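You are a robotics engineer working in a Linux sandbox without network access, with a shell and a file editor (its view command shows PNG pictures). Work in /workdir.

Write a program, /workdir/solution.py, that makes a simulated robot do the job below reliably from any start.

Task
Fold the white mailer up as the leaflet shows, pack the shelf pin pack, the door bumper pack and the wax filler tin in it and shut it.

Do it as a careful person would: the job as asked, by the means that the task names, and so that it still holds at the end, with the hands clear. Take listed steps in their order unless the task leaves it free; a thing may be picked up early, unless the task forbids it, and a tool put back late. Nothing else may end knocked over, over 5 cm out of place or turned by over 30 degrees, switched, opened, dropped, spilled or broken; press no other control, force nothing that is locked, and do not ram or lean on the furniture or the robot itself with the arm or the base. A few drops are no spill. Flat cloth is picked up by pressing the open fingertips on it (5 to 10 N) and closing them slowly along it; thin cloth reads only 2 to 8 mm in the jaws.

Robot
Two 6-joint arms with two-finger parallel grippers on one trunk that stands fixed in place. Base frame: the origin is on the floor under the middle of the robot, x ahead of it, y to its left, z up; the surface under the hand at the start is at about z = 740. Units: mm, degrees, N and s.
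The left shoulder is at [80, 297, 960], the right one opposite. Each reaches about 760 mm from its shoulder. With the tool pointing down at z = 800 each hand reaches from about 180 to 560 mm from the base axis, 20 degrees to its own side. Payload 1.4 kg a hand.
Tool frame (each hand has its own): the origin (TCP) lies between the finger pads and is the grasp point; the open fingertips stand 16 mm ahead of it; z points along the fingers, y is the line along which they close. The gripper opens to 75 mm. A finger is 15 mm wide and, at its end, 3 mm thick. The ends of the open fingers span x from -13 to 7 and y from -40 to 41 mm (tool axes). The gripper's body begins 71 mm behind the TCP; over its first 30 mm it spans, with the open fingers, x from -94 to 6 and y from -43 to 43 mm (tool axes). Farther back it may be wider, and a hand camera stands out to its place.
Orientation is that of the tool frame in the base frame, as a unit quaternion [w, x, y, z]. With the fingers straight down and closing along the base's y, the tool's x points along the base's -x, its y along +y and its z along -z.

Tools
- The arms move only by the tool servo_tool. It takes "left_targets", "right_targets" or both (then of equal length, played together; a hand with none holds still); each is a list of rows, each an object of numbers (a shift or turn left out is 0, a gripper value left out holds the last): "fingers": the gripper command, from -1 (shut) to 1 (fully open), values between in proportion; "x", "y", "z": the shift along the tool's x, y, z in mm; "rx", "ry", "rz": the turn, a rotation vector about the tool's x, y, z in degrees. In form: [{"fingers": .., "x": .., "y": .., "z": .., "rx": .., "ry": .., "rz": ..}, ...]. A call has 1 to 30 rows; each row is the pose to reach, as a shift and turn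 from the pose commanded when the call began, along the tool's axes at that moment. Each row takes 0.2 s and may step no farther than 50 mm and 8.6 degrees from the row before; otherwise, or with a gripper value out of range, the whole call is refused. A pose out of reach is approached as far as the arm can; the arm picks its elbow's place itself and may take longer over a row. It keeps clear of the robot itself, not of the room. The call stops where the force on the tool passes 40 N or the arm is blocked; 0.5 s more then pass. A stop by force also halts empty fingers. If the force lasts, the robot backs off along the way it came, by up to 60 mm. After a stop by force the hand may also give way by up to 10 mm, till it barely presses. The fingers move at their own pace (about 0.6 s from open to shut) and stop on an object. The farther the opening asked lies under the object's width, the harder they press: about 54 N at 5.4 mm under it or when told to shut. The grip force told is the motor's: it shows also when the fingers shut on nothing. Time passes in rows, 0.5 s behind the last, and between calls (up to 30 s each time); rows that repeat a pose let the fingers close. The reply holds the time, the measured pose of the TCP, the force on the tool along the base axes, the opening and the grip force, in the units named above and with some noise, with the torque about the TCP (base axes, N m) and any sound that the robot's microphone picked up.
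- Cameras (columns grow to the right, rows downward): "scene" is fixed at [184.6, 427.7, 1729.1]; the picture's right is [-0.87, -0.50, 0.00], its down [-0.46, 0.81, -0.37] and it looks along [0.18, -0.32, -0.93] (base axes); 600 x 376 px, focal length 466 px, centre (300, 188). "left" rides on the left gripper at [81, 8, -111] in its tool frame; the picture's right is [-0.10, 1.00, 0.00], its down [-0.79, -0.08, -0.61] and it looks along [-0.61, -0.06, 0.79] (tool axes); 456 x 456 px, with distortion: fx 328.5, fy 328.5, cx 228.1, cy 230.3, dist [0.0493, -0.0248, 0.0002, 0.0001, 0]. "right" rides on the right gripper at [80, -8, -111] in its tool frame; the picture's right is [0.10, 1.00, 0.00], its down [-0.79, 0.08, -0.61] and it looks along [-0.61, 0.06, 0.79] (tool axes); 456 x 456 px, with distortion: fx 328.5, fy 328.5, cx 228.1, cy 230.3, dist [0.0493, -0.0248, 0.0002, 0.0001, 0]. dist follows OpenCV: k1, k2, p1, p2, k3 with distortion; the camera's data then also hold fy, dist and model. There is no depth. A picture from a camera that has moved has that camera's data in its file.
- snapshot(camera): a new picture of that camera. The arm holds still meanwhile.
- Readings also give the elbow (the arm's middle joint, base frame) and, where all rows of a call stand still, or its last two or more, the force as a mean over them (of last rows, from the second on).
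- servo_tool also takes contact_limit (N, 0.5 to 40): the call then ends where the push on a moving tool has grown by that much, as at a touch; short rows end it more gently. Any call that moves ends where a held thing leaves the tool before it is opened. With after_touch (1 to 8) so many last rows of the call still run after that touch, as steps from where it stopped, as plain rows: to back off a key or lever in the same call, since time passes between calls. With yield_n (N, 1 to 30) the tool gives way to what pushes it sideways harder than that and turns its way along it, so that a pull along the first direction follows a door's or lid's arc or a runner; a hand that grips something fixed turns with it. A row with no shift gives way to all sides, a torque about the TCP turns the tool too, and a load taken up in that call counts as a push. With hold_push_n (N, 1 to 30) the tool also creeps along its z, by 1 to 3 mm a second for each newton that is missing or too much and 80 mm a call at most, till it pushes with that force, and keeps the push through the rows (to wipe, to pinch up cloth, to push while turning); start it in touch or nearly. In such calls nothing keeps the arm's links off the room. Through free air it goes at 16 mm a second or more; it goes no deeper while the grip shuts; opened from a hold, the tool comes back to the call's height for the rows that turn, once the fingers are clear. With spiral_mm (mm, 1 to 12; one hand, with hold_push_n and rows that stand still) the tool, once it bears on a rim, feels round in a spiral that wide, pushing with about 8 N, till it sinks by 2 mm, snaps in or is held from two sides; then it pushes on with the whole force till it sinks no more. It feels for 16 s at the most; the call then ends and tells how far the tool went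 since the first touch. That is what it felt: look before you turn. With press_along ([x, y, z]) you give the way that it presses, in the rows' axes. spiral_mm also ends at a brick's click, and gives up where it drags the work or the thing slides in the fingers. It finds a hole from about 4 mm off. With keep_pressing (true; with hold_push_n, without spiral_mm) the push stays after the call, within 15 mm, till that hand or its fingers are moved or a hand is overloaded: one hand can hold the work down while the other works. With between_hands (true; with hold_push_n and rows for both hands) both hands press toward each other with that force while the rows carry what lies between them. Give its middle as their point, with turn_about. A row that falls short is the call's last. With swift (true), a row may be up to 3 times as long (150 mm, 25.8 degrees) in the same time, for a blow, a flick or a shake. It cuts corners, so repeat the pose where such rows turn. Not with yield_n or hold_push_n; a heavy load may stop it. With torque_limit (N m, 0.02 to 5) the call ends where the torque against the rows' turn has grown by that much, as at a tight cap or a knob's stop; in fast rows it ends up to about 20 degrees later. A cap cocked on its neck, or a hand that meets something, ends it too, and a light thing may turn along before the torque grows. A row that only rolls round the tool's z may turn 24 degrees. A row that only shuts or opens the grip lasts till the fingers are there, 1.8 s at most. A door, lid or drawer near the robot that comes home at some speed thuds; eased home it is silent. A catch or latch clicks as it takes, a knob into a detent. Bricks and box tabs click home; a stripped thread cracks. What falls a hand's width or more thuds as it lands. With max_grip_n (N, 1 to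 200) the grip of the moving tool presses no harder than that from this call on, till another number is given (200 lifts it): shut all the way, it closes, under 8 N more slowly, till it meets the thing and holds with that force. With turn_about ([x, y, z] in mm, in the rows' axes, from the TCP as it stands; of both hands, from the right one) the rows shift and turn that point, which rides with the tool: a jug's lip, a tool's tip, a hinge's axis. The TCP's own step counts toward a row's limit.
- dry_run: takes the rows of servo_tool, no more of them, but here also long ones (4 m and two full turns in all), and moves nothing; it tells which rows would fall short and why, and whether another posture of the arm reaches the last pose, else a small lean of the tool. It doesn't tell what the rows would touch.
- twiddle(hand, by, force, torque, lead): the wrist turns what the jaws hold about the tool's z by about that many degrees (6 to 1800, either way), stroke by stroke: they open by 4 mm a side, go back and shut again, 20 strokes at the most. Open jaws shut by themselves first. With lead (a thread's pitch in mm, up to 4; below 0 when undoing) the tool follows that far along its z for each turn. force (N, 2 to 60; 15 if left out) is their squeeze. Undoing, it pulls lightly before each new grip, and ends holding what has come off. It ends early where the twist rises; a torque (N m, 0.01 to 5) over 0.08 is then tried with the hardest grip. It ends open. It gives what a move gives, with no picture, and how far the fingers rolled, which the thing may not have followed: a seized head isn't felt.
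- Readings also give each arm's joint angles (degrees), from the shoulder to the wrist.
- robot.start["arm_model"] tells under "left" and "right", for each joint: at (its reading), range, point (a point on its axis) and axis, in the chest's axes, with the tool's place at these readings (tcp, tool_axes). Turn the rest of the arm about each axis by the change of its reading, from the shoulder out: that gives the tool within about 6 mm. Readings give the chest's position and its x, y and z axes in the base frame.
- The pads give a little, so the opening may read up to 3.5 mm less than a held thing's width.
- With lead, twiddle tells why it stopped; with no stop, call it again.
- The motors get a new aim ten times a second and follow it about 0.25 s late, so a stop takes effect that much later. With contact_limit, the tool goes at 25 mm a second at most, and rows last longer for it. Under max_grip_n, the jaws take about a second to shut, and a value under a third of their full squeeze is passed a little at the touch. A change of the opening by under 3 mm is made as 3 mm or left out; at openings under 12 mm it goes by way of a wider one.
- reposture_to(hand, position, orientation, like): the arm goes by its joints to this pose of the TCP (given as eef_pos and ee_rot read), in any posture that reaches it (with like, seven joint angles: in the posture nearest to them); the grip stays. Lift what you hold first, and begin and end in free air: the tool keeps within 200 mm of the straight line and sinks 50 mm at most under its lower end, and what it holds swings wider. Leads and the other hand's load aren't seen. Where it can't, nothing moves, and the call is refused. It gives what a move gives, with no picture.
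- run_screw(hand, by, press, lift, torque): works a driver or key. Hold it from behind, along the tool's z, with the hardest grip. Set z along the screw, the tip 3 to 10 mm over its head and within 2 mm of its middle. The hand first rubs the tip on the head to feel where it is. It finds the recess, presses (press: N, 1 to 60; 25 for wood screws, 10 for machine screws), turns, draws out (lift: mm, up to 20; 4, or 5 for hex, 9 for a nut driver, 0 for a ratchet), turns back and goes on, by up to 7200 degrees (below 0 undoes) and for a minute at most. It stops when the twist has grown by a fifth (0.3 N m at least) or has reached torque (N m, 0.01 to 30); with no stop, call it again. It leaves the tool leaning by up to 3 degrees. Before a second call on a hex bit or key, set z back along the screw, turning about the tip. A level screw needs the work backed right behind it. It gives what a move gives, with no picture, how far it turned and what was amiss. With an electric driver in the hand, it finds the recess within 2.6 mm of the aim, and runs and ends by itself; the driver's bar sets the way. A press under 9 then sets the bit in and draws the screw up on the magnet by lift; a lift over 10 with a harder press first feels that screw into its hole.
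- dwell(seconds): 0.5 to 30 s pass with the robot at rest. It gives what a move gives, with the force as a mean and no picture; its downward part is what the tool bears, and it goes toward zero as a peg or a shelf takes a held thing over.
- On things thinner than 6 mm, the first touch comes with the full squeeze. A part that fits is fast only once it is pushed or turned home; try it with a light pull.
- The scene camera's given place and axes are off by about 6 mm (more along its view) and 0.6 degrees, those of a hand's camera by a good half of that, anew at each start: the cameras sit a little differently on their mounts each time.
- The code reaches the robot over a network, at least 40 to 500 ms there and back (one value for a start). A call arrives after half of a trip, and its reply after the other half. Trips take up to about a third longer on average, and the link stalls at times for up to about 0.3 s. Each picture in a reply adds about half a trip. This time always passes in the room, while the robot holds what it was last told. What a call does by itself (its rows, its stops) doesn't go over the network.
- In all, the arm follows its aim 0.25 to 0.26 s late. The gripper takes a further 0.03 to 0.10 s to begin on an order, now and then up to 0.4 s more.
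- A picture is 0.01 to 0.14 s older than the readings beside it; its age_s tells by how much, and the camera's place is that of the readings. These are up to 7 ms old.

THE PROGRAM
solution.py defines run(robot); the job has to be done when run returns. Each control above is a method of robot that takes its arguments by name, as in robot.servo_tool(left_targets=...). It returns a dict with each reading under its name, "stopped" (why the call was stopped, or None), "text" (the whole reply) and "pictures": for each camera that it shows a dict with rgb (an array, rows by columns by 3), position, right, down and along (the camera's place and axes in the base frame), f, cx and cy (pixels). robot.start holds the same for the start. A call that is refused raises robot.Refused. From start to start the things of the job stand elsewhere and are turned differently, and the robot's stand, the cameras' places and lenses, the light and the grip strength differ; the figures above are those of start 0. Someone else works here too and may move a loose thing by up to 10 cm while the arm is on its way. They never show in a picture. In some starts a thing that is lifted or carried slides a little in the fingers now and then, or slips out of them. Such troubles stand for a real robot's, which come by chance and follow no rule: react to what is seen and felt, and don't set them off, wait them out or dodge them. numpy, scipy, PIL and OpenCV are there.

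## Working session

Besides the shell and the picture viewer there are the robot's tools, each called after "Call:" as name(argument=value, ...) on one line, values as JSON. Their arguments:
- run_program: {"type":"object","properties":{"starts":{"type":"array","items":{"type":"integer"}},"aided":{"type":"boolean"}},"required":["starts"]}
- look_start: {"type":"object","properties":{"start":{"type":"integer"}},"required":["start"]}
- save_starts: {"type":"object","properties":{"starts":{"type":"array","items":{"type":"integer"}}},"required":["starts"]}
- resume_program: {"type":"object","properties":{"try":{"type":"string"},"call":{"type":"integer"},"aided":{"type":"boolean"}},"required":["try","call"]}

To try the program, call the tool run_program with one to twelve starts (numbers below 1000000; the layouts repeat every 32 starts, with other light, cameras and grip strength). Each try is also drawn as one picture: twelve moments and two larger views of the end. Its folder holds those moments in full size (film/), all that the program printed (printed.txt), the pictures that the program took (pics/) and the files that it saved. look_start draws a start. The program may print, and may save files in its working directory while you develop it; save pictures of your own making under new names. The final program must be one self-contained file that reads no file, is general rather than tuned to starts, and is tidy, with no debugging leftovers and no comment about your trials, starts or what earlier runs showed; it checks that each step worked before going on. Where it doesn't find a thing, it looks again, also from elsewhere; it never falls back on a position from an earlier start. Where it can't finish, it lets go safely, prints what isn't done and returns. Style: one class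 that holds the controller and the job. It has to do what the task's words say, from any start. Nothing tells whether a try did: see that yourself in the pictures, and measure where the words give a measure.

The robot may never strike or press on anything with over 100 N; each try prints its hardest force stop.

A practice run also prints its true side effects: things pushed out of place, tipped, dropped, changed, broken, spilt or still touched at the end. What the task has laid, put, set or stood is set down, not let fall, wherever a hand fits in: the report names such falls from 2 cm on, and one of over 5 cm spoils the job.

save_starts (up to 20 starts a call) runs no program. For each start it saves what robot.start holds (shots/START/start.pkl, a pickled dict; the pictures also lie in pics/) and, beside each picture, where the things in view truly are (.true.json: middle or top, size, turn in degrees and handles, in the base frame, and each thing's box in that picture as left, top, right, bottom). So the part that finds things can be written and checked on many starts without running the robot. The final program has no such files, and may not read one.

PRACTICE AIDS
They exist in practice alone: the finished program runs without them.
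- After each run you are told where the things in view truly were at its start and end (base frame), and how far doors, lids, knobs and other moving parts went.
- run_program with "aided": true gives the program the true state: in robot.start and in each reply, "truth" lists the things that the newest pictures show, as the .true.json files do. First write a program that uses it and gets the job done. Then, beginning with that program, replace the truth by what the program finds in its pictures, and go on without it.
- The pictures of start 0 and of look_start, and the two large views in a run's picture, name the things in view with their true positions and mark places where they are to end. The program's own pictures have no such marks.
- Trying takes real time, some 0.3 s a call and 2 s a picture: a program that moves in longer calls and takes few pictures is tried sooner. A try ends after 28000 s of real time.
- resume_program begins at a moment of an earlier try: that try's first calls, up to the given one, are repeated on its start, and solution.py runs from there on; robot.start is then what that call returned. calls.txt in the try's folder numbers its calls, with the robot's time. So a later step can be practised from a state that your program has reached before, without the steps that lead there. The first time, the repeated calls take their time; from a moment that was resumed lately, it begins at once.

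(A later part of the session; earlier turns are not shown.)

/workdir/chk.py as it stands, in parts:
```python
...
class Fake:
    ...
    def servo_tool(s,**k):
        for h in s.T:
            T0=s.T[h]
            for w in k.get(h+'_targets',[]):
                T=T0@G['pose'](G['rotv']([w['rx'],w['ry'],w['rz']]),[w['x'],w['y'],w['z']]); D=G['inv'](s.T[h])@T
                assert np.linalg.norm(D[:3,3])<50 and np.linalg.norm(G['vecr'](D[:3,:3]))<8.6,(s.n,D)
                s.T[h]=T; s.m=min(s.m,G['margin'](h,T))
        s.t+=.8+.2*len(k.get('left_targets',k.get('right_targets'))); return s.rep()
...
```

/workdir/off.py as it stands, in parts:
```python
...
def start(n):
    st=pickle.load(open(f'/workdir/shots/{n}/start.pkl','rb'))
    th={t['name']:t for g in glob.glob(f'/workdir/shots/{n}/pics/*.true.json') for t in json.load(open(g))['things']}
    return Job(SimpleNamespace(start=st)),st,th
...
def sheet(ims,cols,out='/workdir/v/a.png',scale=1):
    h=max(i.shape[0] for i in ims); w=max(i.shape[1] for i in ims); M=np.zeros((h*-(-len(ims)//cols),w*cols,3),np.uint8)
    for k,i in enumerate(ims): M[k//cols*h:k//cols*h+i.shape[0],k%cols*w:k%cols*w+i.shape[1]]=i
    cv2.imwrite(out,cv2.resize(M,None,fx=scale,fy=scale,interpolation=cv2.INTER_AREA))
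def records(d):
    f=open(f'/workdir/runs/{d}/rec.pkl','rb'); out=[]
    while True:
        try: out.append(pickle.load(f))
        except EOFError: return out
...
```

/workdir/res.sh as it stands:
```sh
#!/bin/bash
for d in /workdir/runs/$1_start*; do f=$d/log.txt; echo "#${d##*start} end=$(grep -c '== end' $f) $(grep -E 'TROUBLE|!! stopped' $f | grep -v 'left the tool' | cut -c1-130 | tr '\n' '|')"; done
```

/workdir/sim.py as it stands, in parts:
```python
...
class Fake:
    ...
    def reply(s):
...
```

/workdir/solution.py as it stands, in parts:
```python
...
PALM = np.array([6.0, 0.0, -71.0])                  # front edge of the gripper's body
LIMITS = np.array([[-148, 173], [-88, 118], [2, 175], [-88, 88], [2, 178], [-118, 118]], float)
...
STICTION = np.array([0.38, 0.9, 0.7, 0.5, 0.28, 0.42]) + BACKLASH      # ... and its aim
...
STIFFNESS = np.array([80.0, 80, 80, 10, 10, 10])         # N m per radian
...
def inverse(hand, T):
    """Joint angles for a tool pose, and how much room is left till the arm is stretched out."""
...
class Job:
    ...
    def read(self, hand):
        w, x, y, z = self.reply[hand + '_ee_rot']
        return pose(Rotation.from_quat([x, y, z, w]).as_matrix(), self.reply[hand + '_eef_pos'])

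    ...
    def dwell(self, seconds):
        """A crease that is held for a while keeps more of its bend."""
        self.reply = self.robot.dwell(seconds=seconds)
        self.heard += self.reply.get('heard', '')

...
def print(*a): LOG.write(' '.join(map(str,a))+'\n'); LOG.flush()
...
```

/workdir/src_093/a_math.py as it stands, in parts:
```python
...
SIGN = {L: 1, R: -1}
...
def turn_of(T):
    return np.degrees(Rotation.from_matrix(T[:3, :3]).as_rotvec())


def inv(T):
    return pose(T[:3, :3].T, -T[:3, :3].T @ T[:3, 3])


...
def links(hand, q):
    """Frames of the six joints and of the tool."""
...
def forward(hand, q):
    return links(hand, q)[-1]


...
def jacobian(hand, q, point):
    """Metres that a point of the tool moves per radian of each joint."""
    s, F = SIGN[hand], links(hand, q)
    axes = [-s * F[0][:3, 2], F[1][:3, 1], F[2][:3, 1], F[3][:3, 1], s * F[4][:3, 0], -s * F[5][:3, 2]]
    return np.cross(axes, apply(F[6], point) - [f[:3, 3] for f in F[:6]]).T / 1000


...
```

```bash
cd /workdir && ./res.sh 093; for d in runs/093_*; do echo "$(basename $d) $(grep -E 'look (shut|step)_lid' $d/log.txt | sed -E 's/^\[[0-9]+\] look //; s/ e\[[^]]*\]//' | tr '\n' '|' | cut -c1-150)"; done
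```

```text
#240 end=1 
#241 end=1 
#242 end=1 
#243 end=1 
#244 end=1 
#245 end=1   [628] TROUBLE the lid does not stay shut @ shut_lid:1879 step_lid:1884|
#247 end=1 
#248 end=1 
#249 end=0   [413] TROUBLE the right hand has not got hold of the card @ take:1125 latch:1346 roll_side:1333 lock:1372|  [452] !! stopped in row 5 (right hand): the force on the tool passed its limit  |  [452] TROUBLE stopped in row 5 (right hand): the force on the tool passed its limit at 40 N (the readings are from after the @ b|  [474] TROUBLE the right hand has not got hold of the card @ take:1125 latch:1346 roll_side:1333 lock:1372|  [500] TROUBLE the right hand has not got hold of the card @ take:1125 latch:1346 roll_side:1333 lock:1372|  [503] TROUBLE the right hand has not got hold of the card @ take:1125 latch:1346 roll_side:1333 lock:1372 persist:1960 lock_side|  [565] TROUBLE the right hand has not got hold of the card @ take:1125 latch:1346 roll_side:1333 lock:1372|  [588] TROUBLE the right hand has not got hold of the card @ take:1125 latch:1346 roll_side:1333 lock:1372|  [612] TROUBLE the right hand has not got hold of the card @ take:1125 latch:1346 roll_side:1333 lock:1372|  [635] TROUBLE the right hand has not got hold of the card @ take:1125 latch:1346 roll_side:1333 lock:1372|  [638] TROUBLE the right hand has not got hold of the card @ take:1125 latch:1346 roll_side:1333 lock:1372 persist:1960 lock_side|  [696] TROUBLE the right hand has not got hold of the card @ take:1125 latch:1346 roll_side:1333 lock:1372|  [719] TROUBLE the right hand has not got hold of the card @ take:1125 latch:1346 roll_side:1333 lock:1372|  [745] TROUBLE the right hand has not got hold of the card @ take:1125 latch:1346 roll_side:1333 lock:1372|  [768] TROUBLE the right hand has not got hold of the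 card @ take:1125 latch:1346 roll_side:1333 lock:1372|  [771] TROUBLE the right hand has not got hold of the card @ take:1125 latch:1346 roll_side:1333 lock:1372 persist:1960 lock_side|  [827] TROUBLE the left hand has not got hold of the card @ take:1125 take_wall:1388 step_right_side:1497|
#250 end=1   [73] !! stopped in row 8 (right hand): the force on the tool passed its limit  |
#251 end=1   [57] !! stopped in row 10 (right hand): the arm was blocked (hand on something |  [69] !! stopped in row 4 (right hand): the arm was blocked (hand on something  |
#252 end=1 
093_start240 shut_lid 0.76 |step_lid 0.69 lid=92(+1~2) |
093_start241 shut_lid 0.70 rw=85(-4~0) |step_lid 0.78 lid=91(-0~2) rw=85(-4~0) |
093_start242 shut_lid 0.69 |step_lid 0.74 lid=86(-5~2) |shut_lid 0.78 lid=87(-4~2) |shut_lid 0.67 |step_lid 0.74 lid=87(-5~2) |shut_lid 0.75 lid=87(-4~2) |shut_lid
093_start243 shut_lid 0.67 |step_lid 0.77 lid=90(-1~2) |
093_start244 shut_lid 0.81 lt=80(-5~0) li=100(+6~0) |step_lid 0.76 lid=89(-2~8) lt=80(-5~0) li=100(+6~0) |
093_start245 shut_lid 0.41 lid=91(+36~0) tuck=88(+36~0) rt=80(-5~0) ri=100(+6~0)  lid:55 tuck:52|shut_lid 0.65 rt=80(-5~0) ri=100(+6~0) lw=93(+3~2) |step_lid 0.77 
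093_start247 shut_lid 0.78 |step_lid 0.82 lid=92(+1~2) |
093_start248 shut_lid 0.71 lw=85(-4~0) |step_lid 0.73 lid=89(-2~8) lw=85(-4~0) |
093_start249 
093_start250 shut_lid 0.73 |step_lid 0.78 lid=91(+0~2) |
093_start251 shut_lid 0.72 |step_lid 0.79 lid=90(-1~2) |
093_start252 shut_lid 0.71 |step_lid 0.78 lid=89(-2~8) |
```

```bash
cd /workdir
sed -n '/== left_side/,$p' runs/093_start249/log.txt | cut -c1-150 | head -48; sed -n '/def take(/,/^$/p;/def roll_side/,/def take_wall/p' src/d_steps.py
```

```text
== left_side [303] t=628
[306] look hold_down 0.79 
[312] look raise_back 0.80  B(374,170,-89,0)
[314] gripped l [-90 90 26] e[-1 -1 -2] F[0 1 3] g2.2/54 lbe:90
[315] raised 82 l [-90 54 41] e[-1 1 1] F[-1 1 3] g2.2/54 B(373,170,-89,3) back:60
[321] look raise_back 0.88 back=28(+0~2)  B(372,170,-88,0) back:28
[324] look raise_back 0.79 
[326] gripped l [-91 72 35] e[-1 -3 -4] F[0 -2 2] g2.2/54
[327] raised 52 l [-91 35 30] e[-1 0 -1] F[-2 2 3] g2.2/54 B(370,170,-88,4) back:88
[332] look hand_over 0.74  B(365,170,-86,0) lbe:88 back:92
[334] gripped r [91 39 32] e[2 3 0] F[2 -1 2] g2.2/54 rbe:90
[338] held r [88 37 29] e[0 -1 -4] F[2 -2 9] g2.2/54 B(412,168,-91,0) back:88
[342] look lift_side 0.78 rbe=93(+4~2) li=28(+1~2) 
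[344] gripped l [-191 -4 20] e[4 -4 -1] F[-1 0 0] g2.3/33 lt:2 li:30
[345] lifted (104, 24) l [-97 -4 105] e[-7 -4 -3] F[-2 -3 -1] g2.3/33 B(411,167,-90,1) lo:79 li:25 back:89 ro:1
[351] look roll_side 0.68 e[ 1.4 -2.5  0.3] rbe=93(+4~2) lo=42(+0~6)? li=28(-1~6)  B(414,169,-92,0) lo:42 li:29 back:87
[353] rolled l [-82 33 34] e[-1 9 7] F[0 0 3] g29.0/0 lo:90 lt:10 li:138 lbe:90
  [354] !! stopped in row 7 (left hand): the held thing left the tool; the comman 
[356] gripped l [-92 34 30] e[-2 10 12] F[-1 -1 8] g8.2/54 lt:57 li:122 rbe:88
[360] 6 l [-88 29 27] e[3 -5 -3] F[1 1 1] g15.2/0 lfe:90 lt:49
  [361] !! stopped in row 6 (left hand): the held thing left the tool; the comman 
[362] jaws l [-92 27 26] e[-1 -7 -4] F[0 0 1] g9.0/16 lt:56
  [364] !! stopped in row 2 (left hand): the held thing left the tool; the comman 
[365] jaws l [-89 25 25] e[1 -8 -5] F[0 1 1] g10.2/4
  [366] !! stopped in row 4 (left hand): the held thing left the tool; the comman 
[367] 13 l [-91 27 21] e[-1 -6 -6] F[-1 -2 13] g9.6/1 lt:61 li:118
  [368] !!  click, click
[368] 18 l [-92 28 19] e[-1 -5 -3] F[0 -7 22] g9.6/0 lt:80 li:100
== right_side [373] t=762
[377] look lift_side 0.80 ri=29(+2~2) 
[379] gripped r [192 -5 18] e[-2 -5 -4] F[2 -1 1] g2.3/33 ri:32
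[380] lifted (96, 24) r [110 -5 104] e[14 -5 -5] F[7 -3 -1] g2.3/33 ro:71 rt:2 ri:27
[388] look roll_side 0.66 ro=36(+0~6)? ri=29(-1~6)  B(397,114,-91,0) ro:37 ri:29
[391] rolled r [78 22 30] e[-3 -2 2] F[0 -2 3] g29.2/0 ro:90 rt:10 rbe:90 ri:141
  [392] !! stopped in row 7 (right hand): the held thing left the tool; the comma 
  [393] !! stopped in row 2 (right hand): the held thing left the tool; the comma 
[395] gripped r [87 21 17] e[-3 -3 0] F[-1 -2 7] g8.4/54 B(399,115,-91,0) rt:59 ri:121
[399] 6 r [85 23 16] e[-2 -6 -3] F[0 -3 9] g14.2/0 rt:55
[400] jaws r [86 25 16] e[-1 -5 -3] F[0 -3 7] g13.1/1 rt:59 ri:117
[403] jaws r [85 28 15] e[-3 -1 -4] F[-2 -6 21] g14.3/9 rfe:90 rt:72 ri:101
[405] jaws r [85 28 15] e[-3 -1 -4] F[-1 -5 20] g14.2/9
[407] jaws r [84 29 15] e[-3 -1 -4] F[0 -7 19] g13.8/14 B(401,116,-90,0)
[409] jaws r [84 29 15] e[-3 -1 -4] F[0 -6 20] g13.4/13 ri:103
[410] 13 r [86 27 10] e[-2 -3 -3] F[1 -9 29] g13.3/12
[411] 18 r [87 24 6] e[0 -5 -3] F[3 -11 37] g13.2/11
  [413] TROUBLE the right hand has not got hold of the card @ take:1125 latch:1346 roll_side:1333 lock:1372
[416] then l [-93 31 20] e[-2 -3 -2] F[0 -3 17] g8.8/30 rt:70 ri:106
[416] then r [85 29 13] e[-2 -1 4] F[4 -8 30] g11.8/46
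    def take(self, hand, newtons, thickness=2.4):
        """Shuts the fingers on the faces of a flap or wall."""
        if abs(self.grip(hand, newtons) - thickness) > 1.3 + thickness / 6:
            raise Trouble(f'the {hand} hand has not got hold of the card')
        self.note('gripped', hand)

    def roll_side(self, hand):
        """One finger pushes the inner wall over the top while the other drops outside the outer
        wall; the palm then presses the tabs home as the jaws close on both walls."""
        self.look(hand)
        H, rest = self.hinge(hand + ' outer'), self.angle[hand + ' outer']
        bend = self.angle[hand + ' inner'] + self.angle[hand + ' top'] + 1

        def at(outer, bent, lean=47, along=24):
            bent = max(bent, bend)
            tilt, gap = (np.interp(bent, (28, 36, 45, 70, 95, 120, 140, 155), values)
                         for values in ((48, 46, 42, 30, 16, 6, 0, 0), (58, 64, 68, 70, 66, 56, 42, 30)))
            x, _, z = apply(ry(-outer) @ shift(65) @ ry(-bent / 4) @ shift(6.8) @ ry(-bent * 3 / 4), (50, 0, -2))
            return self.across(H, x, z, -min(48, tilt + max(0, 90 - outer)), along, lean, gap / 2), gap

        poses, gaps = zip(at(rest, bend, 28, 14), at(60, bend + 3, 34, 20), at(80, bend + 8, 40, 23), at(92, 45, 45),
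                          at(93, 70), at(93, 95), at(92, 120), at(91, 140), at(90, 155))
        beside = H @ shift(22, 0, -4) @ inv(H) @ at(rest, bend, 25, 10)[0]
        self.move(hand, [shift(z=35) @ beside, beside], gap=gaps[0])
        for part, angle in (('outer', 50), ('top', 30), ('inner', 75)):        # where they spring to if let go
            self.bent(f'{hand} {part}', angle)
        self.move(hand, list(poses), gap=list(gaps), step=9, swing=4)
        self.note('rolled', hand)
        self.move(hand, self.across(H, -3.25, 16, 0, 24, 47), gap=[10], step=3, wait=2, force=(0, 0, -3), max_grip_n=50)
        for tries, lean in enumerate((0, 0, 2, 2, -6, 2)):
            if lean and hand == L:
                crease = self.hinge('back')
                self.move(R, crease @ ry(lean) @ inv(crease) @ self.aim(R), wait=2)
            if self.latch(hand, tries % 2):
                return
        raise Trouble(f'the {hand} side does not click into its slots')

    def latch(self, hand, squeezed):
        """Presses a rolled side down with the palm while the jaws guide its walls, just wide
        enough or lightly squeezing; tells whether it clicks."""
        def bear(newtons):
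            sunk = apply(self.actual(hand), PALM)[2] - apply(T, PALM)[2]
            self.move(hand, shift(z=sunk) @ T, force=self.box[:3, :3] @ (0, newtons / 5, -newtons), wait=5)
            self.note(newtons, hand)

        self.heard = ''
        self.take(hand, 50, 8.6)
        self.relax(hand)
        self.relax(hand)
        self.fingers(hand, 15, 3)
        self.contact[hand] = PALM
        T = shift(*self.box[:3, 1] * (-36 - apply(inv(self.box) @ self.aim(hand), PALM)[1])) @ self.aim(hand)
        bear(6)
        for tries in range(5):
            if tries:
                self.fingers(hand, 15, 4)
            self.fingers(hand, 0 if squeezed else 9.8, 8 if squeezed else 6, max_grip_n=4 if squeezed else 14)
            self.note('jaws', hand)
            if self.opening(hand) < 11.3 and self.reply[hand + '_grip_force'] < 10:
                break
        for newtons in (13, 18, 22, 25, 28, 31, 34, 37):
            if 'click' not in self.heard and norm(self.reply[hand + '_force']) < 31:
                bear(newtons)
        self.press(hand, 8, 4)
        return 'click' in self.heard

    def lock_side(self, hand, lifted=lambda: None):
        """Rolls a side round both ears till its tabs click into the floor."""
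        def lock():
            if 'click' not in self.heard:
                self.lift_side(hand)
                lifted()
                self.roll_side(hand)

        self.heard = ''
        self.persist(hand, lock, hand + ' outer')
        for part, angle in (('outer', 90), ('top', 80), ('inner', 100), ('front ear', 90), ('back ear', 90)):
            self.fix(f'{hand} {part}', angle)
        self.fix('front', 89.5)
        self.fix('back', {L: 88, R: 90}[hand])

    def take_wall(self, hand):
```

```bash
cd /workdir && sed -n '/== left_side/,$p' runs/093_start249/log.txt | cut -c1-140 | sed -n 49,84p; sed -n '/def step_left_side/,$p' src/d_steps.py; sed -n '/def lift_side/,/def roll_side/p' src/d_steps.py; ls runs/093_start249/pics | grep -n scene | wc -l
```

```text
[426] look anew 0.73 ro=53(+0~2)? rt=30(-12~12) ri=75(+2~12)  B(399,112,-92,0) front:89 ro:52 rt:42 ri:73
[429] look lift_side 0.65 rt=30(-12~12) ri=75(+2~12) 
[433] look roll_side 0.57 rt=30(-12~12) ri=75(+2~12)  B(398,120,-90,0)
[435] rolled r [85 15 13] e[4 -9 -14] F[2 -8 15] g30.7/2 B(405,129,-85,0) ro:90 rt:71 ri:102
[437] gripped r [81 15 12] e[-9 -9 -6] F[-1 -8 22] g8.8/54 rt:69 ri:111
[442] 6 r [70 36 22] e[-11 2 7] F[9 -16 30] g15.6/3 B(415,138,-81,1) rt:63 ri:113
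[443] jaws r [69 37 21] e[-11 3 6] F[10 -14 30] g13.3/12 ri:116
[445] jaws r [68 38 22] e[-12 4 7] F[9 -13 29] g13.2/11
[447] jaws r [67 39 23] e[-14 5 8] F[8 -12 28] g13.6/10 B(417,140,-80,1)
[449] jaws r [66 39 23] e[-14 5 8] F[8 -12 27] g13.4/10
[451] jaws r [66 40 23] e[-15 6 8] F[8 -11 28] g13.4/10
  [452] !! stopped in row 5 (right hand): the force on the tool passed its limit  
  [452] TROUBLE stopped in row 5 (right hand): the force on the tool passed its limit at 40 N (the readings are from after the @ bear:1342 l
[455] then l [-114 37 23] e[0 0 0] F[-1 1 0] g8.9/31 B(420,142,-80,2) ri:114
[455] then r [65 45 29] e[0 0 0] F[0 0 2] g12.0/2
[463] look anew 0.56 e[-3.2 -1.7  0.1] ro=53(+0~2)? rt=30(-14~12) ri=75(+2~12)  B(418,140,-81,2) front:88 ro:52 rt:44 ri:73
[466] look lift_side 0.70 rt=30(-14~12) ri=75(+2~12) 
[470] look roll_side 0.76 rt=30(-14~12) ri=75(+2~12)  B(391,116,-91,1) rbe:88
[472] rolled r [66 30 55] e[-15 6 27] F[6 -7 16] g63.0/15 B(398,122,-87,1) lt:82 li:98 back:91 ro:80 rt:3 rbe:150 ri:109
  [474] TROUBLE the right hand has not got hold of the card @ take:1125 latch:1346 roll_side:1333 lock:1372
[477] then l [-97 33 20] e[-7 -7 -4] F[-1 2 17] g8.8/31 rfe:91 rt:-2 ri:112
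[477] then r [65 30 52] e[-25 6 35] F[3 -8 20] g61.4/51
[486] look anew 0.65 e[-1.1 -4.   0.1] ro=50(-2~20) rt=30(+15~12) ri=75(+2~12) lt=80(-3~0)  B(395,120,-90,1) ro:52 rt:15 ri:72
[489] look anew 0.63 ro=53(+1~2) rt=30(+15~12) ri=75(+2~12) lt=80(-3~0) 
[492] look lift_side 0.75 rt=30(+15~12) ri=75(+2~12) lt=80(-3~0) 
[496] look roll_side 0.70 e[-1.2 -2.  -0. ] rt=30(+15~12) ri=75(+2~12) lt=80(-3~0)  B(401,114,-91,1) back:90
[498] rolled r [60 31 60] e[-21 7 33] F[18 -8 20] g59.3/54 B(407,120,-87,3) lt:85 li:95 rfe:148 rt:-6 ri:117
  [500] TROUBLE the right hand has not got hold of the card @ take:1125 latch:1346 roll_side:1333 lock:1372
[503] then l [-104 33 19] e[-12 0 -4] F[-3 3 14] g8.9/31 B(409,126,-87,0) ro:84 rt:-10 rbe:92 ri:120
[503] then r [54 32 50] e[-36 8 33] F[6 -6 19] g59.3/54
  [503] TROUBLE the right hand has not got hold of the card @ take:1125 latch:1346 roll_side:1333 lock:1372 persist:1960 lock_side:1375 step
[506] then l [-104 33 19] e[-12 0 -4] F[-3 3 14] g8.9/31
[506] then r [54 32 50] e[-36 8 33] F[6 -6 19] g59.3/54
[523] look recover 0.79 e[ 4.  -2.2  0.2] lid=6(+0~2)? tuck=-0(+0~20)? ro=50(+0~2)? rt=30(+0~20)? ri=75(+0~20)? rfe=93(+0~20)? rbe=90(+0~20)
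[526] look recover 0.77 e[ 0.9 -2.6  0. ] lid=6(+6~20) tuck=-0(-0~20) ro=49(+0~2)? rt=30(+0~20)? ri=75(+3~20) rfe=92(+1~2) rbe=90(+0~20)? lt
[528] look recover 0.74 e[ 1.1 -2.3 -0.1] lid=6(+6~20) tuck=-0(-0~20) rt=30(+0~20)? ri=75(+3~20) rbe=90(+0~20)? lt=80(-4~0) li=100(+5~0) 
    def step_left_side(self):
        """Raises the back wall, hands it over to the right hand and rolls the left side."""
        def hand_over():
            self.press(L, 5)
            self.approach(R, lambda: self.fin(R, 90, 44, 50), 34, doubt=12)
            self.move(R, self.fin(R, 90, 44), step=8)
            self.take(R, 50)
            self.contact[R] = apply(inv(self.aim(R)) @ self.hinge('back'), [0, -90, 0])
            self.carry([L, R], [(412, self.bench[1], -90)])

        if self.angle[L + ' outer'] == 90:
            return
        self.hold_down(R, 128, -25, 42)
        self.persist(L, lambda: self.raise_back(L), 'back')
        self.persist(R, hand_over)
        self.let_go(L)
        H = self.hinge('back')
        self.move(R, H @ ry(4) @ inv(H) @ self.aim(R), force=(0, 0, -10), wait=3)
        self.note('held', R)
        self.lock_side(L)
        if self.gap[L] < 16:
            self.grip(L, 30)
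        self.let_go(R)

    def step_right_side(self):
        """Holds the mailer by its finished side and rolls the other."""
        def bring():
            self.carry([L], [(max(385, self.near + 50), 120, -90)])
            self.press(L, 10)

        if self.angle[R + ' outer'] == 90:
            return
        if self.gap[L]:
            self.take_wall(L)
        self.lock_side(R, bring)
        self.let_go(R, 24)
        self.let_go(L, 24)
        self.park(L)
    def lift_side(self, hand):
        """Takes the creased inner wall by its faces and swings the whole side upright."""
        def at(a, most, lean, reach=36.0):
            slope = min(a + max(self.angle[hand + ' inner'] + 3, 34), most)
            x, z = 71.8 * cos(a) + reach * cos(slope), 71.8 * sin(a) + reach * sin(slope)
            return self.across(self.hinge(hand + ' outer'), x, z, slope - 90, 0, lean)

        if self.angle[hand + ' outer'] > 25:
            return self.approach(hand, lambda: self.across(self.hinge(hand + ' outer'), 50, 135, -20, 0, 24), 50, 135)
        way = self.choose(hand, list(product((104, 96, 89, 82), (24, 18, 30))),
                          lambda *way: [at(0, *way, 90), at(0, *way), at(85, *way)], over=18)
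        self.approach(hand, lambda: at(0, *way, 90), 28, flap=hand + ' inner')
        self.move(hand, at(0, *way), step=10)
        self.take(hand, 30)
        self.bent(hand + ' outer', 20, 2)
        self.move(hand, [at(a, *way) for a in range(5, 86, 5)], step=12)
        self.note(f'lifted {way}', hand)
        self.dwell(4)
        self.move(hand, [at(a, *way) for a in range(75, 44, -10)], step=14)
        self.fingers(hand, 50)
        self.move(hand, at(45, *way, 85))
        self.bent(hand + ' outer', {L: 42, R: 36}[hand], 6)
        self.bent(hand + ' top', 2)
        self.doubt[hand + ' top'], self.doubt[hand + ' inner'] = 2, 6

    def roll_side(self, hand):
228
```

```bash
cd /workdir && cat > t84.py <<'E'
from off import *
d,calls=sys.argv[1],[int(c) for c in sys.argv[2].split(',')]
ims=[]
for r in records(d):
    if r['kind']=='shot' and r['id'][0] in calls:
        im=cv2.imdecode(r['p']['rgb'],1)[...,::-1].copy()
        if r['cam']=='scene': im=cv2.resize(im[100:376,150:450],None,fx=1.5,fy=1.5)
        cv2.putText(im,str(r['id']),(3,14),0,.5,(0,255,255),1); ims.append(im)
sheet(ims,min(4,len(ims)))
E
python3 t84.py 093_start249 414,415,416,388
```

```text
(no output)
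```

View /workdir/v/a.png

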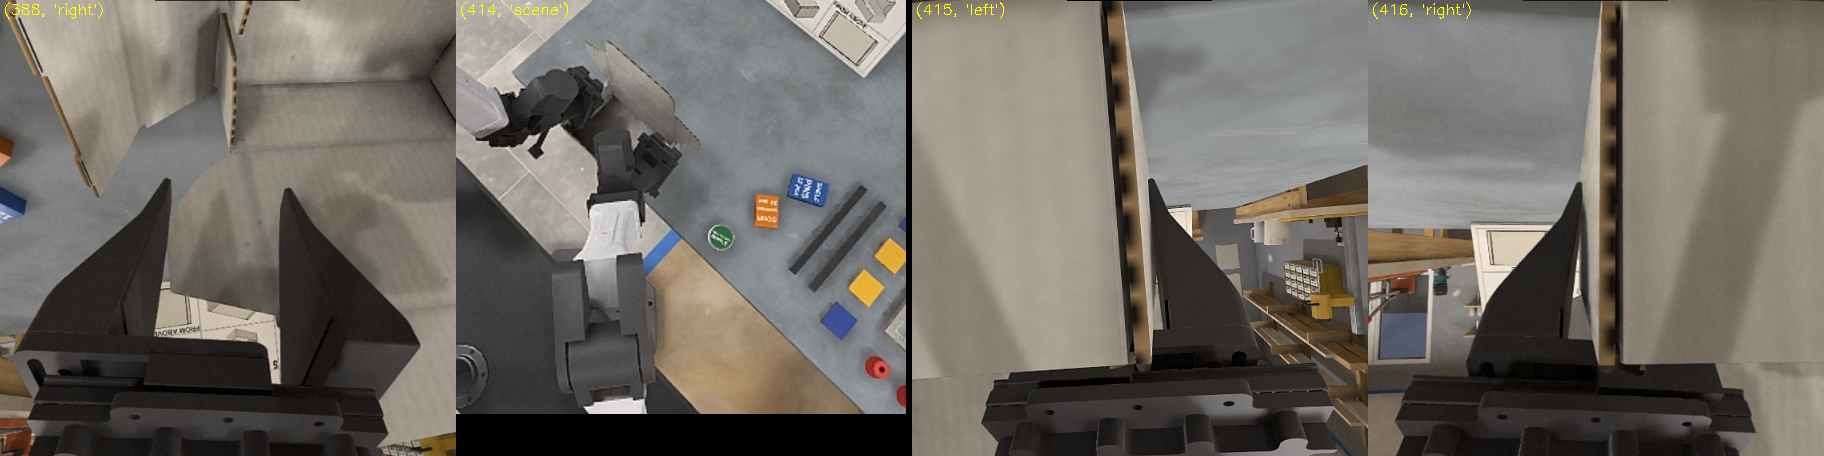

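```bash
cd /workdir && sed -n '396,406p' runs/093_start249/calls.txt; cat > ex/peek4.py <<'E'
import numpy as np
def run(robot):
    out=open('log.txt','w')
    out.write(robot.start['text'][:1800]+'\n'+str([k for k in robot.start])+'\n')
E
cp ex/peek4.py solution.py
```

```text
396 810.7 s servo_tool
397 811.9 s servo_tool
398 813.9 s servo_tool
399 815.9 s servo_tool
400 818.6 s servo_tool
401 820.5 s servo_tool
402 822.4 s servo_tool
403 824.4 s servo_tool
404 826.0 s servo_tool
405 828.0 s servo_tool
406 829.6 s servo_tool
```

Call:
resume_program(try="093_start249", call=401, aided=true)

```text
start 249: the program ran to its end; ended at 821 s after 0 calls; force stops 0; side effects: wj mailer right inner is still touched; wj mailer left side is still touched; wj mailer left inner is still touched; wj mailer left roll is still touched; picture: runs/094_start249/film.png
truly, at the start (base frame, mm): white mailer middle [471.0, 123.0, 741.0], turned -71.0 degrees; shelf pin pack middle [579.0, -210.0, 749.0], turned -154.0 degrees; white mailer inside top [475.0, 125.0, 743.0], turned -71.0 degrees; door bumper pack middle [691.0, -38.0, 748.0], turned 128.0 degrees; wax filler tin middle [398.0, -149.0, 749.0], turned -76.0 degrees; white mailer left front ear middle [346.0, 205.0, 741.0], turned to -0.0 degrees (shut 90.0, open 0.0); white mailer front wall middle [383.0, 93.0, 741.0], turned to 0.0 degrees (shut 90.0, open 0.0); white mailer left outer wall middle [431.0, 243.0, 741.0], turned to 0.0 degrees (shut 90.0, open 0.0); white mailer left wall top middle [419.0, 277.0, 741.0], turned to 0.0 degrees (shut 90.0, open 0.0); white mailer left inner wall middle [408.0, 310.0, 741.0], turned to 0.0 degrees (shut 90.0, open 0.0); white mailer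 left back ear middle [521.0, 264.0, 741.0], turned to 0.0 degrees (shut 90.0, open 0.0); white mailer right front ear middle [421.0, -18.0, 741.0], turned to -0.0 degrees (shut 90.0, open 0.0); white mailer back wall middle [561.0, 154.0, 741.0], turned to -0.0 degrees (shut 90.0, open 0.0); white mailer right outer wall middle [512.0, 4.0, 741.0], turned to 0.0 degrees (shut 90.0, open 0.0); white mailer right wall top middle [523.0, -30.0, 741.0], turned to 0.0 degrees (shut 90.0, open 0.0); white mailer right back ear middle [597.0, 42.0, 741.0], turned to 0.0 degrees (shut 90.0, open 0.0)
truly, at the end (base frame, mm): white mailer middle [400.0, 115.0, 742.0], turned -90.0 degrees; shelf pin pack middle [579.0, -210.0, 749.0], turned -154.0 degrees; white mailer inside top [404.0, 115.0, 743.0], turned -90.0 degrees; door bumper pack middle [493.0, -179.0, 748.0], turned 128.0 degrees; wax filler tin middle [398.0, -149.0, 749.0], turned -76.0 degrees; white mailer right outer wall middle [399.0, 22.0, 774.0], turned to 90.3 degrees (shut 90.0, open 0.0); white mailer left back ear middle [436.0, 205.0, 774.0], turned to 89.6 degrees (shut 90.0, open 0.0); white mailer right inner wall middle [399.0, 31.0, 779.0], turned to 121.3 degrees (shut 90.0, open 0.0); white mailer left outer wall middle [400.0, 209.0, 774.0], turned to 90.0 degrees (shut 90.0, open 0.0); white mailer left inner wall middle [400.0, 202.0, 776.0], turned to 99.8 degrees (shut 90.0, open 0.0); white mailer right back ear middle [435.0, 25.0, 774.0], turned to 89.9 degrees (shut 90.0, open 0.0); white mailer left wall top middle [400.0, 205.0, 807.0], turned to 80.6 degrees (shut 90.0, open 0.0); white mailer right wall top middle [399.0, 25.0, 809.0], turned to 52.9 degrees (shut 90.0, open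 0.0); white mailer right front ear middle [365.0, 26.0, 773.0], turned to 89.9 degrees (shut 90.0, open 0.0); white mailer left front ear middle [366.0, 206.0, 773.0], turned to 89.6 degrees (shut 90.0, open 0.0); white mailer back wall middle [463.0, 115.0, 774.0], turned to 87.6 degrees (shut 90.0, open 0.0)
truly, parts that move: white mailer left front ear turns from 90 (shut) to 0 (open) degrees: -0 at the start, -39.6 to 153.3 on the way, 89.6 at the end; white mailer front wall turns from 90 (shut) to 0 (open) degrees: 0 at the start, 0 to 151.2 on the way, 89.9 at the end; white mailer left outer wall turns from 90 (shut) to 0 (open) degrees: 0 at the start, -2.1 to 90.4 on the way, 90 at the end; white mailer left wall top turns from 90 (shut) to 0 (open) degrees: 0 at the start, -0.4 to 80.7 on the way, 80.6 at the end; white mailer left inner wall turns from 90 (shut) to 0 (open) degrees: 0 at the start, 0 to 138.3 on the way, 99.8 at the end; white mailer left back ear turns from 90 (shut) to 0 (open) degrees: 0 at the start, 0 to 153.5 on the way, 89.6 at the end; white mailer right front ear turns from 90 (shut) to 0 (open) degrees: -0 at the start, -39.6 to 153.2 on the way, 89.9 at the end; white mailer back wall turns from 90 (shut) to 0 (open) degrees: -0 at the start, -0.4 to 91.6 on the way, 87.6 at the end
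```

```bash
cd /workdir && cut -c1-700 $(ls -d runs/* | tail -1)/log.txt
```

```text
time_s: 820.5
left_eef_pos: [420.8, 208.8, 763.5]
left_ee_rot: [0.406, 0.032, 0.913, 0.002]
left_force: [-2.5, 0.1, 16.3]
left_mean force: [-2.74, 0.66, 16.94]
left_torque: [0.07, 1.31, 0.03]
left_finger_gap: 8.8
left_grip_force: 30.2
left_joint angles: [18.7, 27.1, 0.0, 146.3, -39.9, 102.6, 9.3]
left_elbow: [193.1, 255.0, 1195.1]
right_eef_pos: [408.9, 41.9, 786.1]
right_ee_rot: [0.411, -0.013, 0.911, 0.02]
right_force: [-0.3, 0.3, -0.2]
right_mean force: [-0.77, -0.18, 0.29]
right_torque: [-0.05, 0.0, -0.01]
right_finger_gap: 15.5
right_grip_force: 0.3
right_joint angles: [52.9, 40.5, 0.0, 106.4, -3.5, 124.6, 39.4]
right_elbow: [175.9, -146.8, 1160.8]
right hand out of reach, approached as far as the arm can: row 1 (row 1: the arm can't take that pose from this posture; short by 0.0 mm and 5.0 degrees)
right joints allow a turn about the tool's z of: [80.0, -160.0]
chest position: [-0.1, 0.1, 959.9]
chest axes: [[1.0, 0.0, 0.0003], [0.0, 1.0, 0.0001], [-0.0003, -0.0001, 1.0]]
['stopped', 'text', 'time_s', 'left_eef_pos', 'left_ee_rot', 'left_force', 'left_mean force', 'left_torque', 'left_finger_gap', 'left_grip_force', 'left_joint angles', 'left_elbow', 'right_eef_pos', 'right_ee_rot', 'right_force', 'right_mean force', 'right_torque', 'right_finger_gap', 'right_grip_force', 'right_joint angles', 'right_elbow', 'right hand out of reach, approached as far as the arm can', "right joints allow a turn about the tool's z of", 'chest position', 'chest axes', 'truth', 'pictures', 'arm_model']
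```

```bash
cd /workdir
cat > t85.py <<'E'
from off import *
for r in records('093_start249'):
    if r['kind']=='shot' and r['id'][0]==416:
        j=start(0)[0]; j.reply=r['reply']; j.sent=r['sent']
        print({k:v for k,v in r['reply'].items() if k.startswith('right')})
        print('sent',j.sent[R][:3,3],inverse(R,j.sent[R])[0],'read',inverse(R,j.read(R))[0])
print(STICTION,STIFFNESS,LIMITS,PALM)
E
python3 t85.py; cat > ex/peek4.py <<'E'
import numpy as np
from scipy.spatial.transform import Rotation
def run(robot):
    out=open('log.txt','w')
    def say(tag,r):
        out.write(f"{tag} {r['right_eef_pos']} F{r['right_force']} q{r['right_joint angles']} {[v for k,v in r.items() if 'out of reach' in k]}\n"); return r
    r=say('start',robot.start)
    say('dwell',robot.dwell(seconds=1))
    say('hold',robot.servo_tool(right_targets=[{}]*4))
    w,x,y,z=r['right_ee_rot']; up=Rotation.from_quat([x,y,z,w]).as_matrix()[2]
    for d in (20,20,-20):
        say(f'up{d}',robot.servo_tool(right_targets=[dict(zip('xyz',map(float,up*d*k))) for k in (.5,1,1,1)]))
E
cp ex/peek4.py solution.py
```

```text
{'right_eef_pos': [410.4, 40.2, 781.6], 'right_ee_rot': [0.428, -0.004, 0.903, 0.048], 'right_force': [-7.8, -4.1, 30.3], 'right_mean force': [-8.26, -3.63, 30.97], 'right_torque': [-0.3, 2.91, -0.25], 'right_finger_gap': 11.8, 'right_grip_force': 46.3, 'right_joint angles': [52.3, 40.1, 0.0, 111.1, -11.9, 123.8, 39.0], 'right_elbow': [176.0, -150.0, 1162.1], "right joints allow a turn about the tool's z of": [80.0, -160.0]}
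sent [392.7  15.1 738.3] [ 52.2  45.2 108.7  -3.8 123.8  38.8] read [ 52.3  40.1 111.1 -12.  123.8  38.9]
[0.5 1.  0.7 0.6 0.4 0.5] [80. 80. 80. 10. 10. 10.] [[-148.  173.]
 [ -88.  118.]
 [   2.  175.]
 [ -88.   88.]
 [   2.  178.]
 [-118.  118.]] [  6.   0. -71.]
```

Call:
resume_program(try="093_start249", call=401, aided=false)

```text
start 249: the program ran to its end; ended at 829 s after 5 calls; force stops 0; side effects: wj mailer right inner is still touched; wj mailer left side is still touched; wj mailer left inner is still touched; wj mailer left roll is still touched; picture: runs/095_start249/film.png
truly, at the start (base frame, mm): white mailer middle [471.0, 123.0, 741.0], turned -71.0 degrees; shelf pin pack middle [579.0, -210.0, 749.0], turned -154.0 degrees; white mailer inside top [475.0, 125.0, 743.0], turned -71.0 degrees; door bumper pack middle [691.0, -38.0, 748.0], turned 128.0 degrees; wax filler tin middle [398.0, -149.0, 749.0], turned -76.0 degrees; white mailer left front ear middle [346.0, 205.0, 741.0], turned to -0.0 degrees (shut 90.0, open 0.0); white mailer front wall middle [383.0, 93.0, 741.0], turned to 0.0 degrees (shut 90.0, open 0.0); white mailer left outer wall middle [431.0, 243.0, 741.0], turned to 0.0 degrees (shut 90.0, open 0.0); white mailer left wall top middle [419.0, 277.0, 741.0], turned to 0.0 degrees (shut 90.0, open 0.0); white mailer left inner wall middle [408.0, 310.0, 741.0], turned to 0.0 degrees (shut 90.0, open 0.0); white mailer left back ear middle [521.0, 264.0, 741.0], turned to 0.0 degrees (shut 90.0, open 0.0); white mailer right front ear middle [421.0, -18.0, 741.0], turned to -0.0 degrees (shut 90.0, open 0.0); white mailer back wall middle [561.0, 154.0, 741.0], turned to -0.0 degrees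 (shut 90.0, open 0.0); white mailer right outer wall middle [512.0, 4.0, 741.0], turned to 0.0 degrees (shut 90.0, open 0.0); white mailer right wall top middle [523.0, -30.0, 741.0], turned to 0.0 degrees (shut 90.0, open 0.0); white mailer right back ear middle [597.0, 42.0, 741.0], turned to 0.0 degrees (shut 90.0, open 0.0)
truly, at the end (base frame, mm): white mailer middle [398.0, 113.0, 742.0], turned -92.0 degrees; shelf pin pack middle [579.0, -210.0, 749.0], turned -154.0 degrees; door bumper pack middle [493.0, -179.0, 748.0], turned 128.0 degrees; wax filler tin middle [398.0, -149.0, 749.0], turned -76.0 degrees; white mailer right inner wall middle [395.0, 30.0, 779.0], turned to 121.0 degrees (shut 90.0, open 0.0); white mailer right outer wall middle [395.0, 20.0, 774.0], turned to 90.2 degrees (shut 90.0, open 0.0); white mailer left outer wall middle [401.0, 207.0, 774.0], turned to 90.0 degrees (shut 90.0, open 0.0); white mailer left inner wall middle [400.0, 200.0, 776.0], turned to 99.8 degrees (shut 90.0, open 0.0); white mailer right wall top middle [395.0, 23.0, 809.0], turned to 51.6 degrees (shut 90.0, open 0.0); white mailer left wall top middle [400.0, 203.0, 807.0], turned to 80.6 degrees (shut 90.0, open 0.0); white mailer right front ear middle [361.0, 24.0, 773.0], turned to 89.8 degrees (shut 90.0, open 0.0); white mailer left front ear middle [366.0, 205.0, 773.0], turned to 89.6 degrees (shut 90.0, open 0.0); white mailer back wall middle [461.0, 112.0, 774.0], turned to 87.6 degrees (shut 90.0, open 0.0); white mailer right lid wing middle [463.0, 5.0, 867.0], turned to -0.5 degrees (shut 90.0, open 0.0); white mailer left lid wing middle [468.0, 218.0, 867.0], turned to 0.7 degrees (shut 90.0, open 0.0); white mailer front wall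 middle [336.0, 115.0, 774.0], turned to 89.9 degrees (shut 90.0, open 0.0)
truly, parts that move: white mailer left front ear turns from 90 (shut) to 0 (open) degrees: -0 at the start, -0 to 89.8 on the way, 89.6 at the end; white mailer front wall turns from 90 (shut) to 0 (open) degrees: 0 at the start, 0 to 89.9 on the way, 89.9 at the end; white mailer left outer wall turns from 90 (shut) to 0 (open) degrees: 0 at the start, 0 to 90.2 on the way, 90 at the end; white mailer left wall top turns from 90 (shut) to 0 (open) degrees: 0 at the start, 0 to 80.6 on the way, 80.6 at the end; white mailer left inner wall turns from 90 (shut) to 0 (open) degrees: 0 at the start, 0 to 99.8 on the way, 99.8 at the end; white mailer left back ear turns from 90 (shut) to 0 (open) degrees: 0 at the start, 0 to 0 on the way, 0 at the end; white mailer right front ear turns from 90 (shut) to 0 (open) degrees: -0 at the start, -0 to 90 on the way, 89.8 at the end; white mailer back wall turns from 90 (shut) to 0 (open) degrees: -0 at the start, -0 to 87.6 on the way, 87.6 at the end
```

```bash
cd /workdir && cut -c1-300 $(ls -d runs/* | tail -1)/log.txt
```

```text
start [408.9, 41.9, 786.1] F[-0.3, 0.3, -0.2] q[52.9, 40.5, 0.0, 106.4, -3.5, 124.6, 39.4] ["row 1 (row 1: the arm can't take that pose from this posture; short by 0.0 mm and 5.0 degrees)"]
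dwell [408.9, 42.0, 786.2] F[-0.5, 0.6, 0.4] q[52.9, 40.5, 0.0, 106.4, -3.5, 124.6, 39.4] []
hold [408.9, 42.1, 786.2] F[0.1, 0.5, 1.4] q[52.9, 40.5, 0.0, 106.4, -3.5, 124.6, 39.4] []
up20 [409.4, 38.9, 787.7] F[1.3, 3.5, -0.6] q[52.4, 38.9, 0.0, 111.0, -10.3, 124.0, 39.3] []
up20 [404.2, 36.1, 795.6] F[1.4, 3.9, -2.4] q[52.3, 36.9, 0.0, 111.0, -6.7, 122.9, 39.2] []
up-20 [404.6, 37.1, 792.1] F[-1.3, 2.2, 1.7] q[52.4, 37.5, 0.0, 111.7, -8.8, 122.9, 39.2] []
```

```bash
cd /workdir && sed -n '/^def jacobian/,/^$/p' src/a_math.py; cat > t85.py <<'E'
from off import *
j=start(0)[0]
def est(h):
    q=inverse(h,j.read(h))[0]; Jv=jacobian(h,q,np.zeros(3)); F=links(h,q)
    return q,Jv,F
import itertools
def cmd(h):
    q=inverse(h,j.read(h))[0]; T=forward(h,q); tau=[]
    for k in range(6):
        d=np.zeros(6); d[k]=1e-3; T2=forward(h,q+d); v=(T2[:3,3]-T[:3,3])/np.radians(1e-3)/1000; w=np.radians(turn_of(T2@inv(T)))/np.radians(1e-3)
        tau.append(v@j.reply[h+'_force']+w@j.reply[h+'_torque'])
    return q,-np.degrees(np.array(tau)/STIFFNESS)
for d in ('093_start249','093_start240','093_start245'):
    rows={h:[] for h in SIGN}
    for r in records(d):
        if r['kind']=='shot' and r['cam']=='scene':
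            j.reply=r['reply']
            for h in SIGN:
                q,g=cmd(h); res=inverse(h,r['sent'][h])[0]-q-g; rows[h].append(res)
                if d.endswith('249') and r['id'][0] in (388,414,453,475) : print(r['id'],h,np.round(j.reply[h+'_force']),'sent-read',inverse(h,r['sent'][h])[0]-q,'est',g)
    for h in SIGN: print(d,h,len(rows[h]),'median',np.median(rows[h],0).round(2),'sd',(1.48*np.median(abs(rows[h]-np.median(rows[h],0)),0)).round(2), 'max',abs(np.array(rows[h])).max(0))
E
sed -i 's/^j=start(0)\[0\]/j=start(0)[0]; np.set_printoptions(precision=2)/' t85.py; python3 t85.py
```

```text
def jacobian(hand, q, point):
    """Metres that a point of the tool moves per radian of each joint."""
    s, F = SIGN[hand], links(hand, q)
    axes = [-s * F[0][:3, 2], F[1][:3, 1], F[2][:3, 1], F[3][:3, 1], s * F[4][:3, 0], -s * F[5][:3, 2]]
    return np.cross(axes, apply(F[6], point) - [f[:3, 3] for f in F[:6]]).T / 1000

(414, 'scene') left [-3.  0. 17.] sent-read [ 0.11  2.76  0.96  5.63 -1.14 -0.22] est [ 0.03  3.2   1.25  5.85 -1.84 -0.75]
(414, 'scene') right [-8. -4. 30.] sent-read [-0.14  5.11 -2.4   8.13  0.05 -0.1 ] est [-0.69  7.59  2.74  0.83  0.28 -0.78]
(453, 'scene') left [ 0.  1. -0.] sent-read [0. 0. 0. 0. 0. 0.] est [ 0.27 -0.03  0.02 -0.14 -0.95 -0.18]
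(453, 'scene') right [-0. -0.  2.] sent-read [0. 0. 0. 0. 0. 0.] est [-0.05  0.67  0.39  1.76 -0.87  0.31]
(475, 'scene') left [ 2.  1. 17.] sent-read [ 0.49  3.43  1.52  2.95 -2.24 -1.78] est [ 0.92  2.67  1.54  1.47 -2.97 -2.43]
(475, 'scene') right [-8. -3. 20.] sent-read [-1.78  5.18  2.27  3.05 -2.42 -0.01] est [-1.53  5.85  2.56  5.   -4.68  1.41]
093_start249 left 114 median [-0.05 -0.16  0.15 -0.5   0.37  0.27] sd [0.19 0.56 0.45 1.31 0.81 0.52] max [2.43 2.34 1.81 6.04 2.36 1.74]
093_start249 right 114 median [ 0.07  0.06 -0.39  1.29 -0.01  0.03] sd [0.5  0.81 1.06 3.44 0.87 0.86] max [ 1.83  3.11 12.35 12.94  3.06  2.06]
093_start240 left 61 median [-0.09 -0.11  0.19 -0.11 -0.06 -0.01] sd [0.18 0.51 0.67 1.61 0.84 0.35] max [1.3  1.52 1.52 5.23 1.89 1.17]
093_start240 right 61 median [-0.01 -0.07  0.14 -0.54 -0.24  0.17] sd [0.26 0.57 0.37 1.66 0.58 0.39] max [1.3  1.98 1.94 5.32 1.49 1.2 ]
093_start245 left 77 median [-0.05 -0.13 -0.09 -0.12  0.02  0.04] sd [0.28 0.61 0.64 1.28 0.93 0.41] max [1.48 1.63 1.4  6.46 2.03 1.73]
093_start245 right 77 median [ 0.02 -0.04  0.19 -0.9  -0.08  0.02] sd [0.3  0.51 0.34 1.47 0.71 0.28] max [0.71 1.76 1.46 5.09 1.75 1.19]
```

```bash
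cd /workdir
cat > ex/peek4.py <<'E'
import numpy as np
from scipy.spatial.transform import Rotation
def run(robot):
    out=open('log.txt','w')
    def say(tag,r):
        out.write(f"{tag} {r['time_s']} {r['right_eef_pos']} F{r['right_force']} q{r['right_joint angles']} g{r['right_finger_gap']} L{r['left_eef_pos']} {r['left_force']} {r['left_grip_force']} {r['stopped']} {[v for k,v in r.items() if 'out of reach' in k]}\n"); return r
    r=say('start',robot.start)
    try: say('repo',robot.reposture_to(hand='right',position=r['right_eef_pos'],orientation=r['right_ee_rot'],like=r['right_joint angles']))
    except robot.Refused as e: out.write(f'refused {e}\n')
    w,x,y,z=r['right_ee_rot']; up=Rotation.from_quat([x,y,z,w]).as_matrix()[2]
    for d in (1,-20,20,20):
        say(f'up{d}',robot.servo_tool(right_targets=[dict(zip('xyz',map(float,up*d*k))) for k in (.5,1,1,1)]))
E
cp ex/peek4.py solution.py
```

```text
(no output)
```

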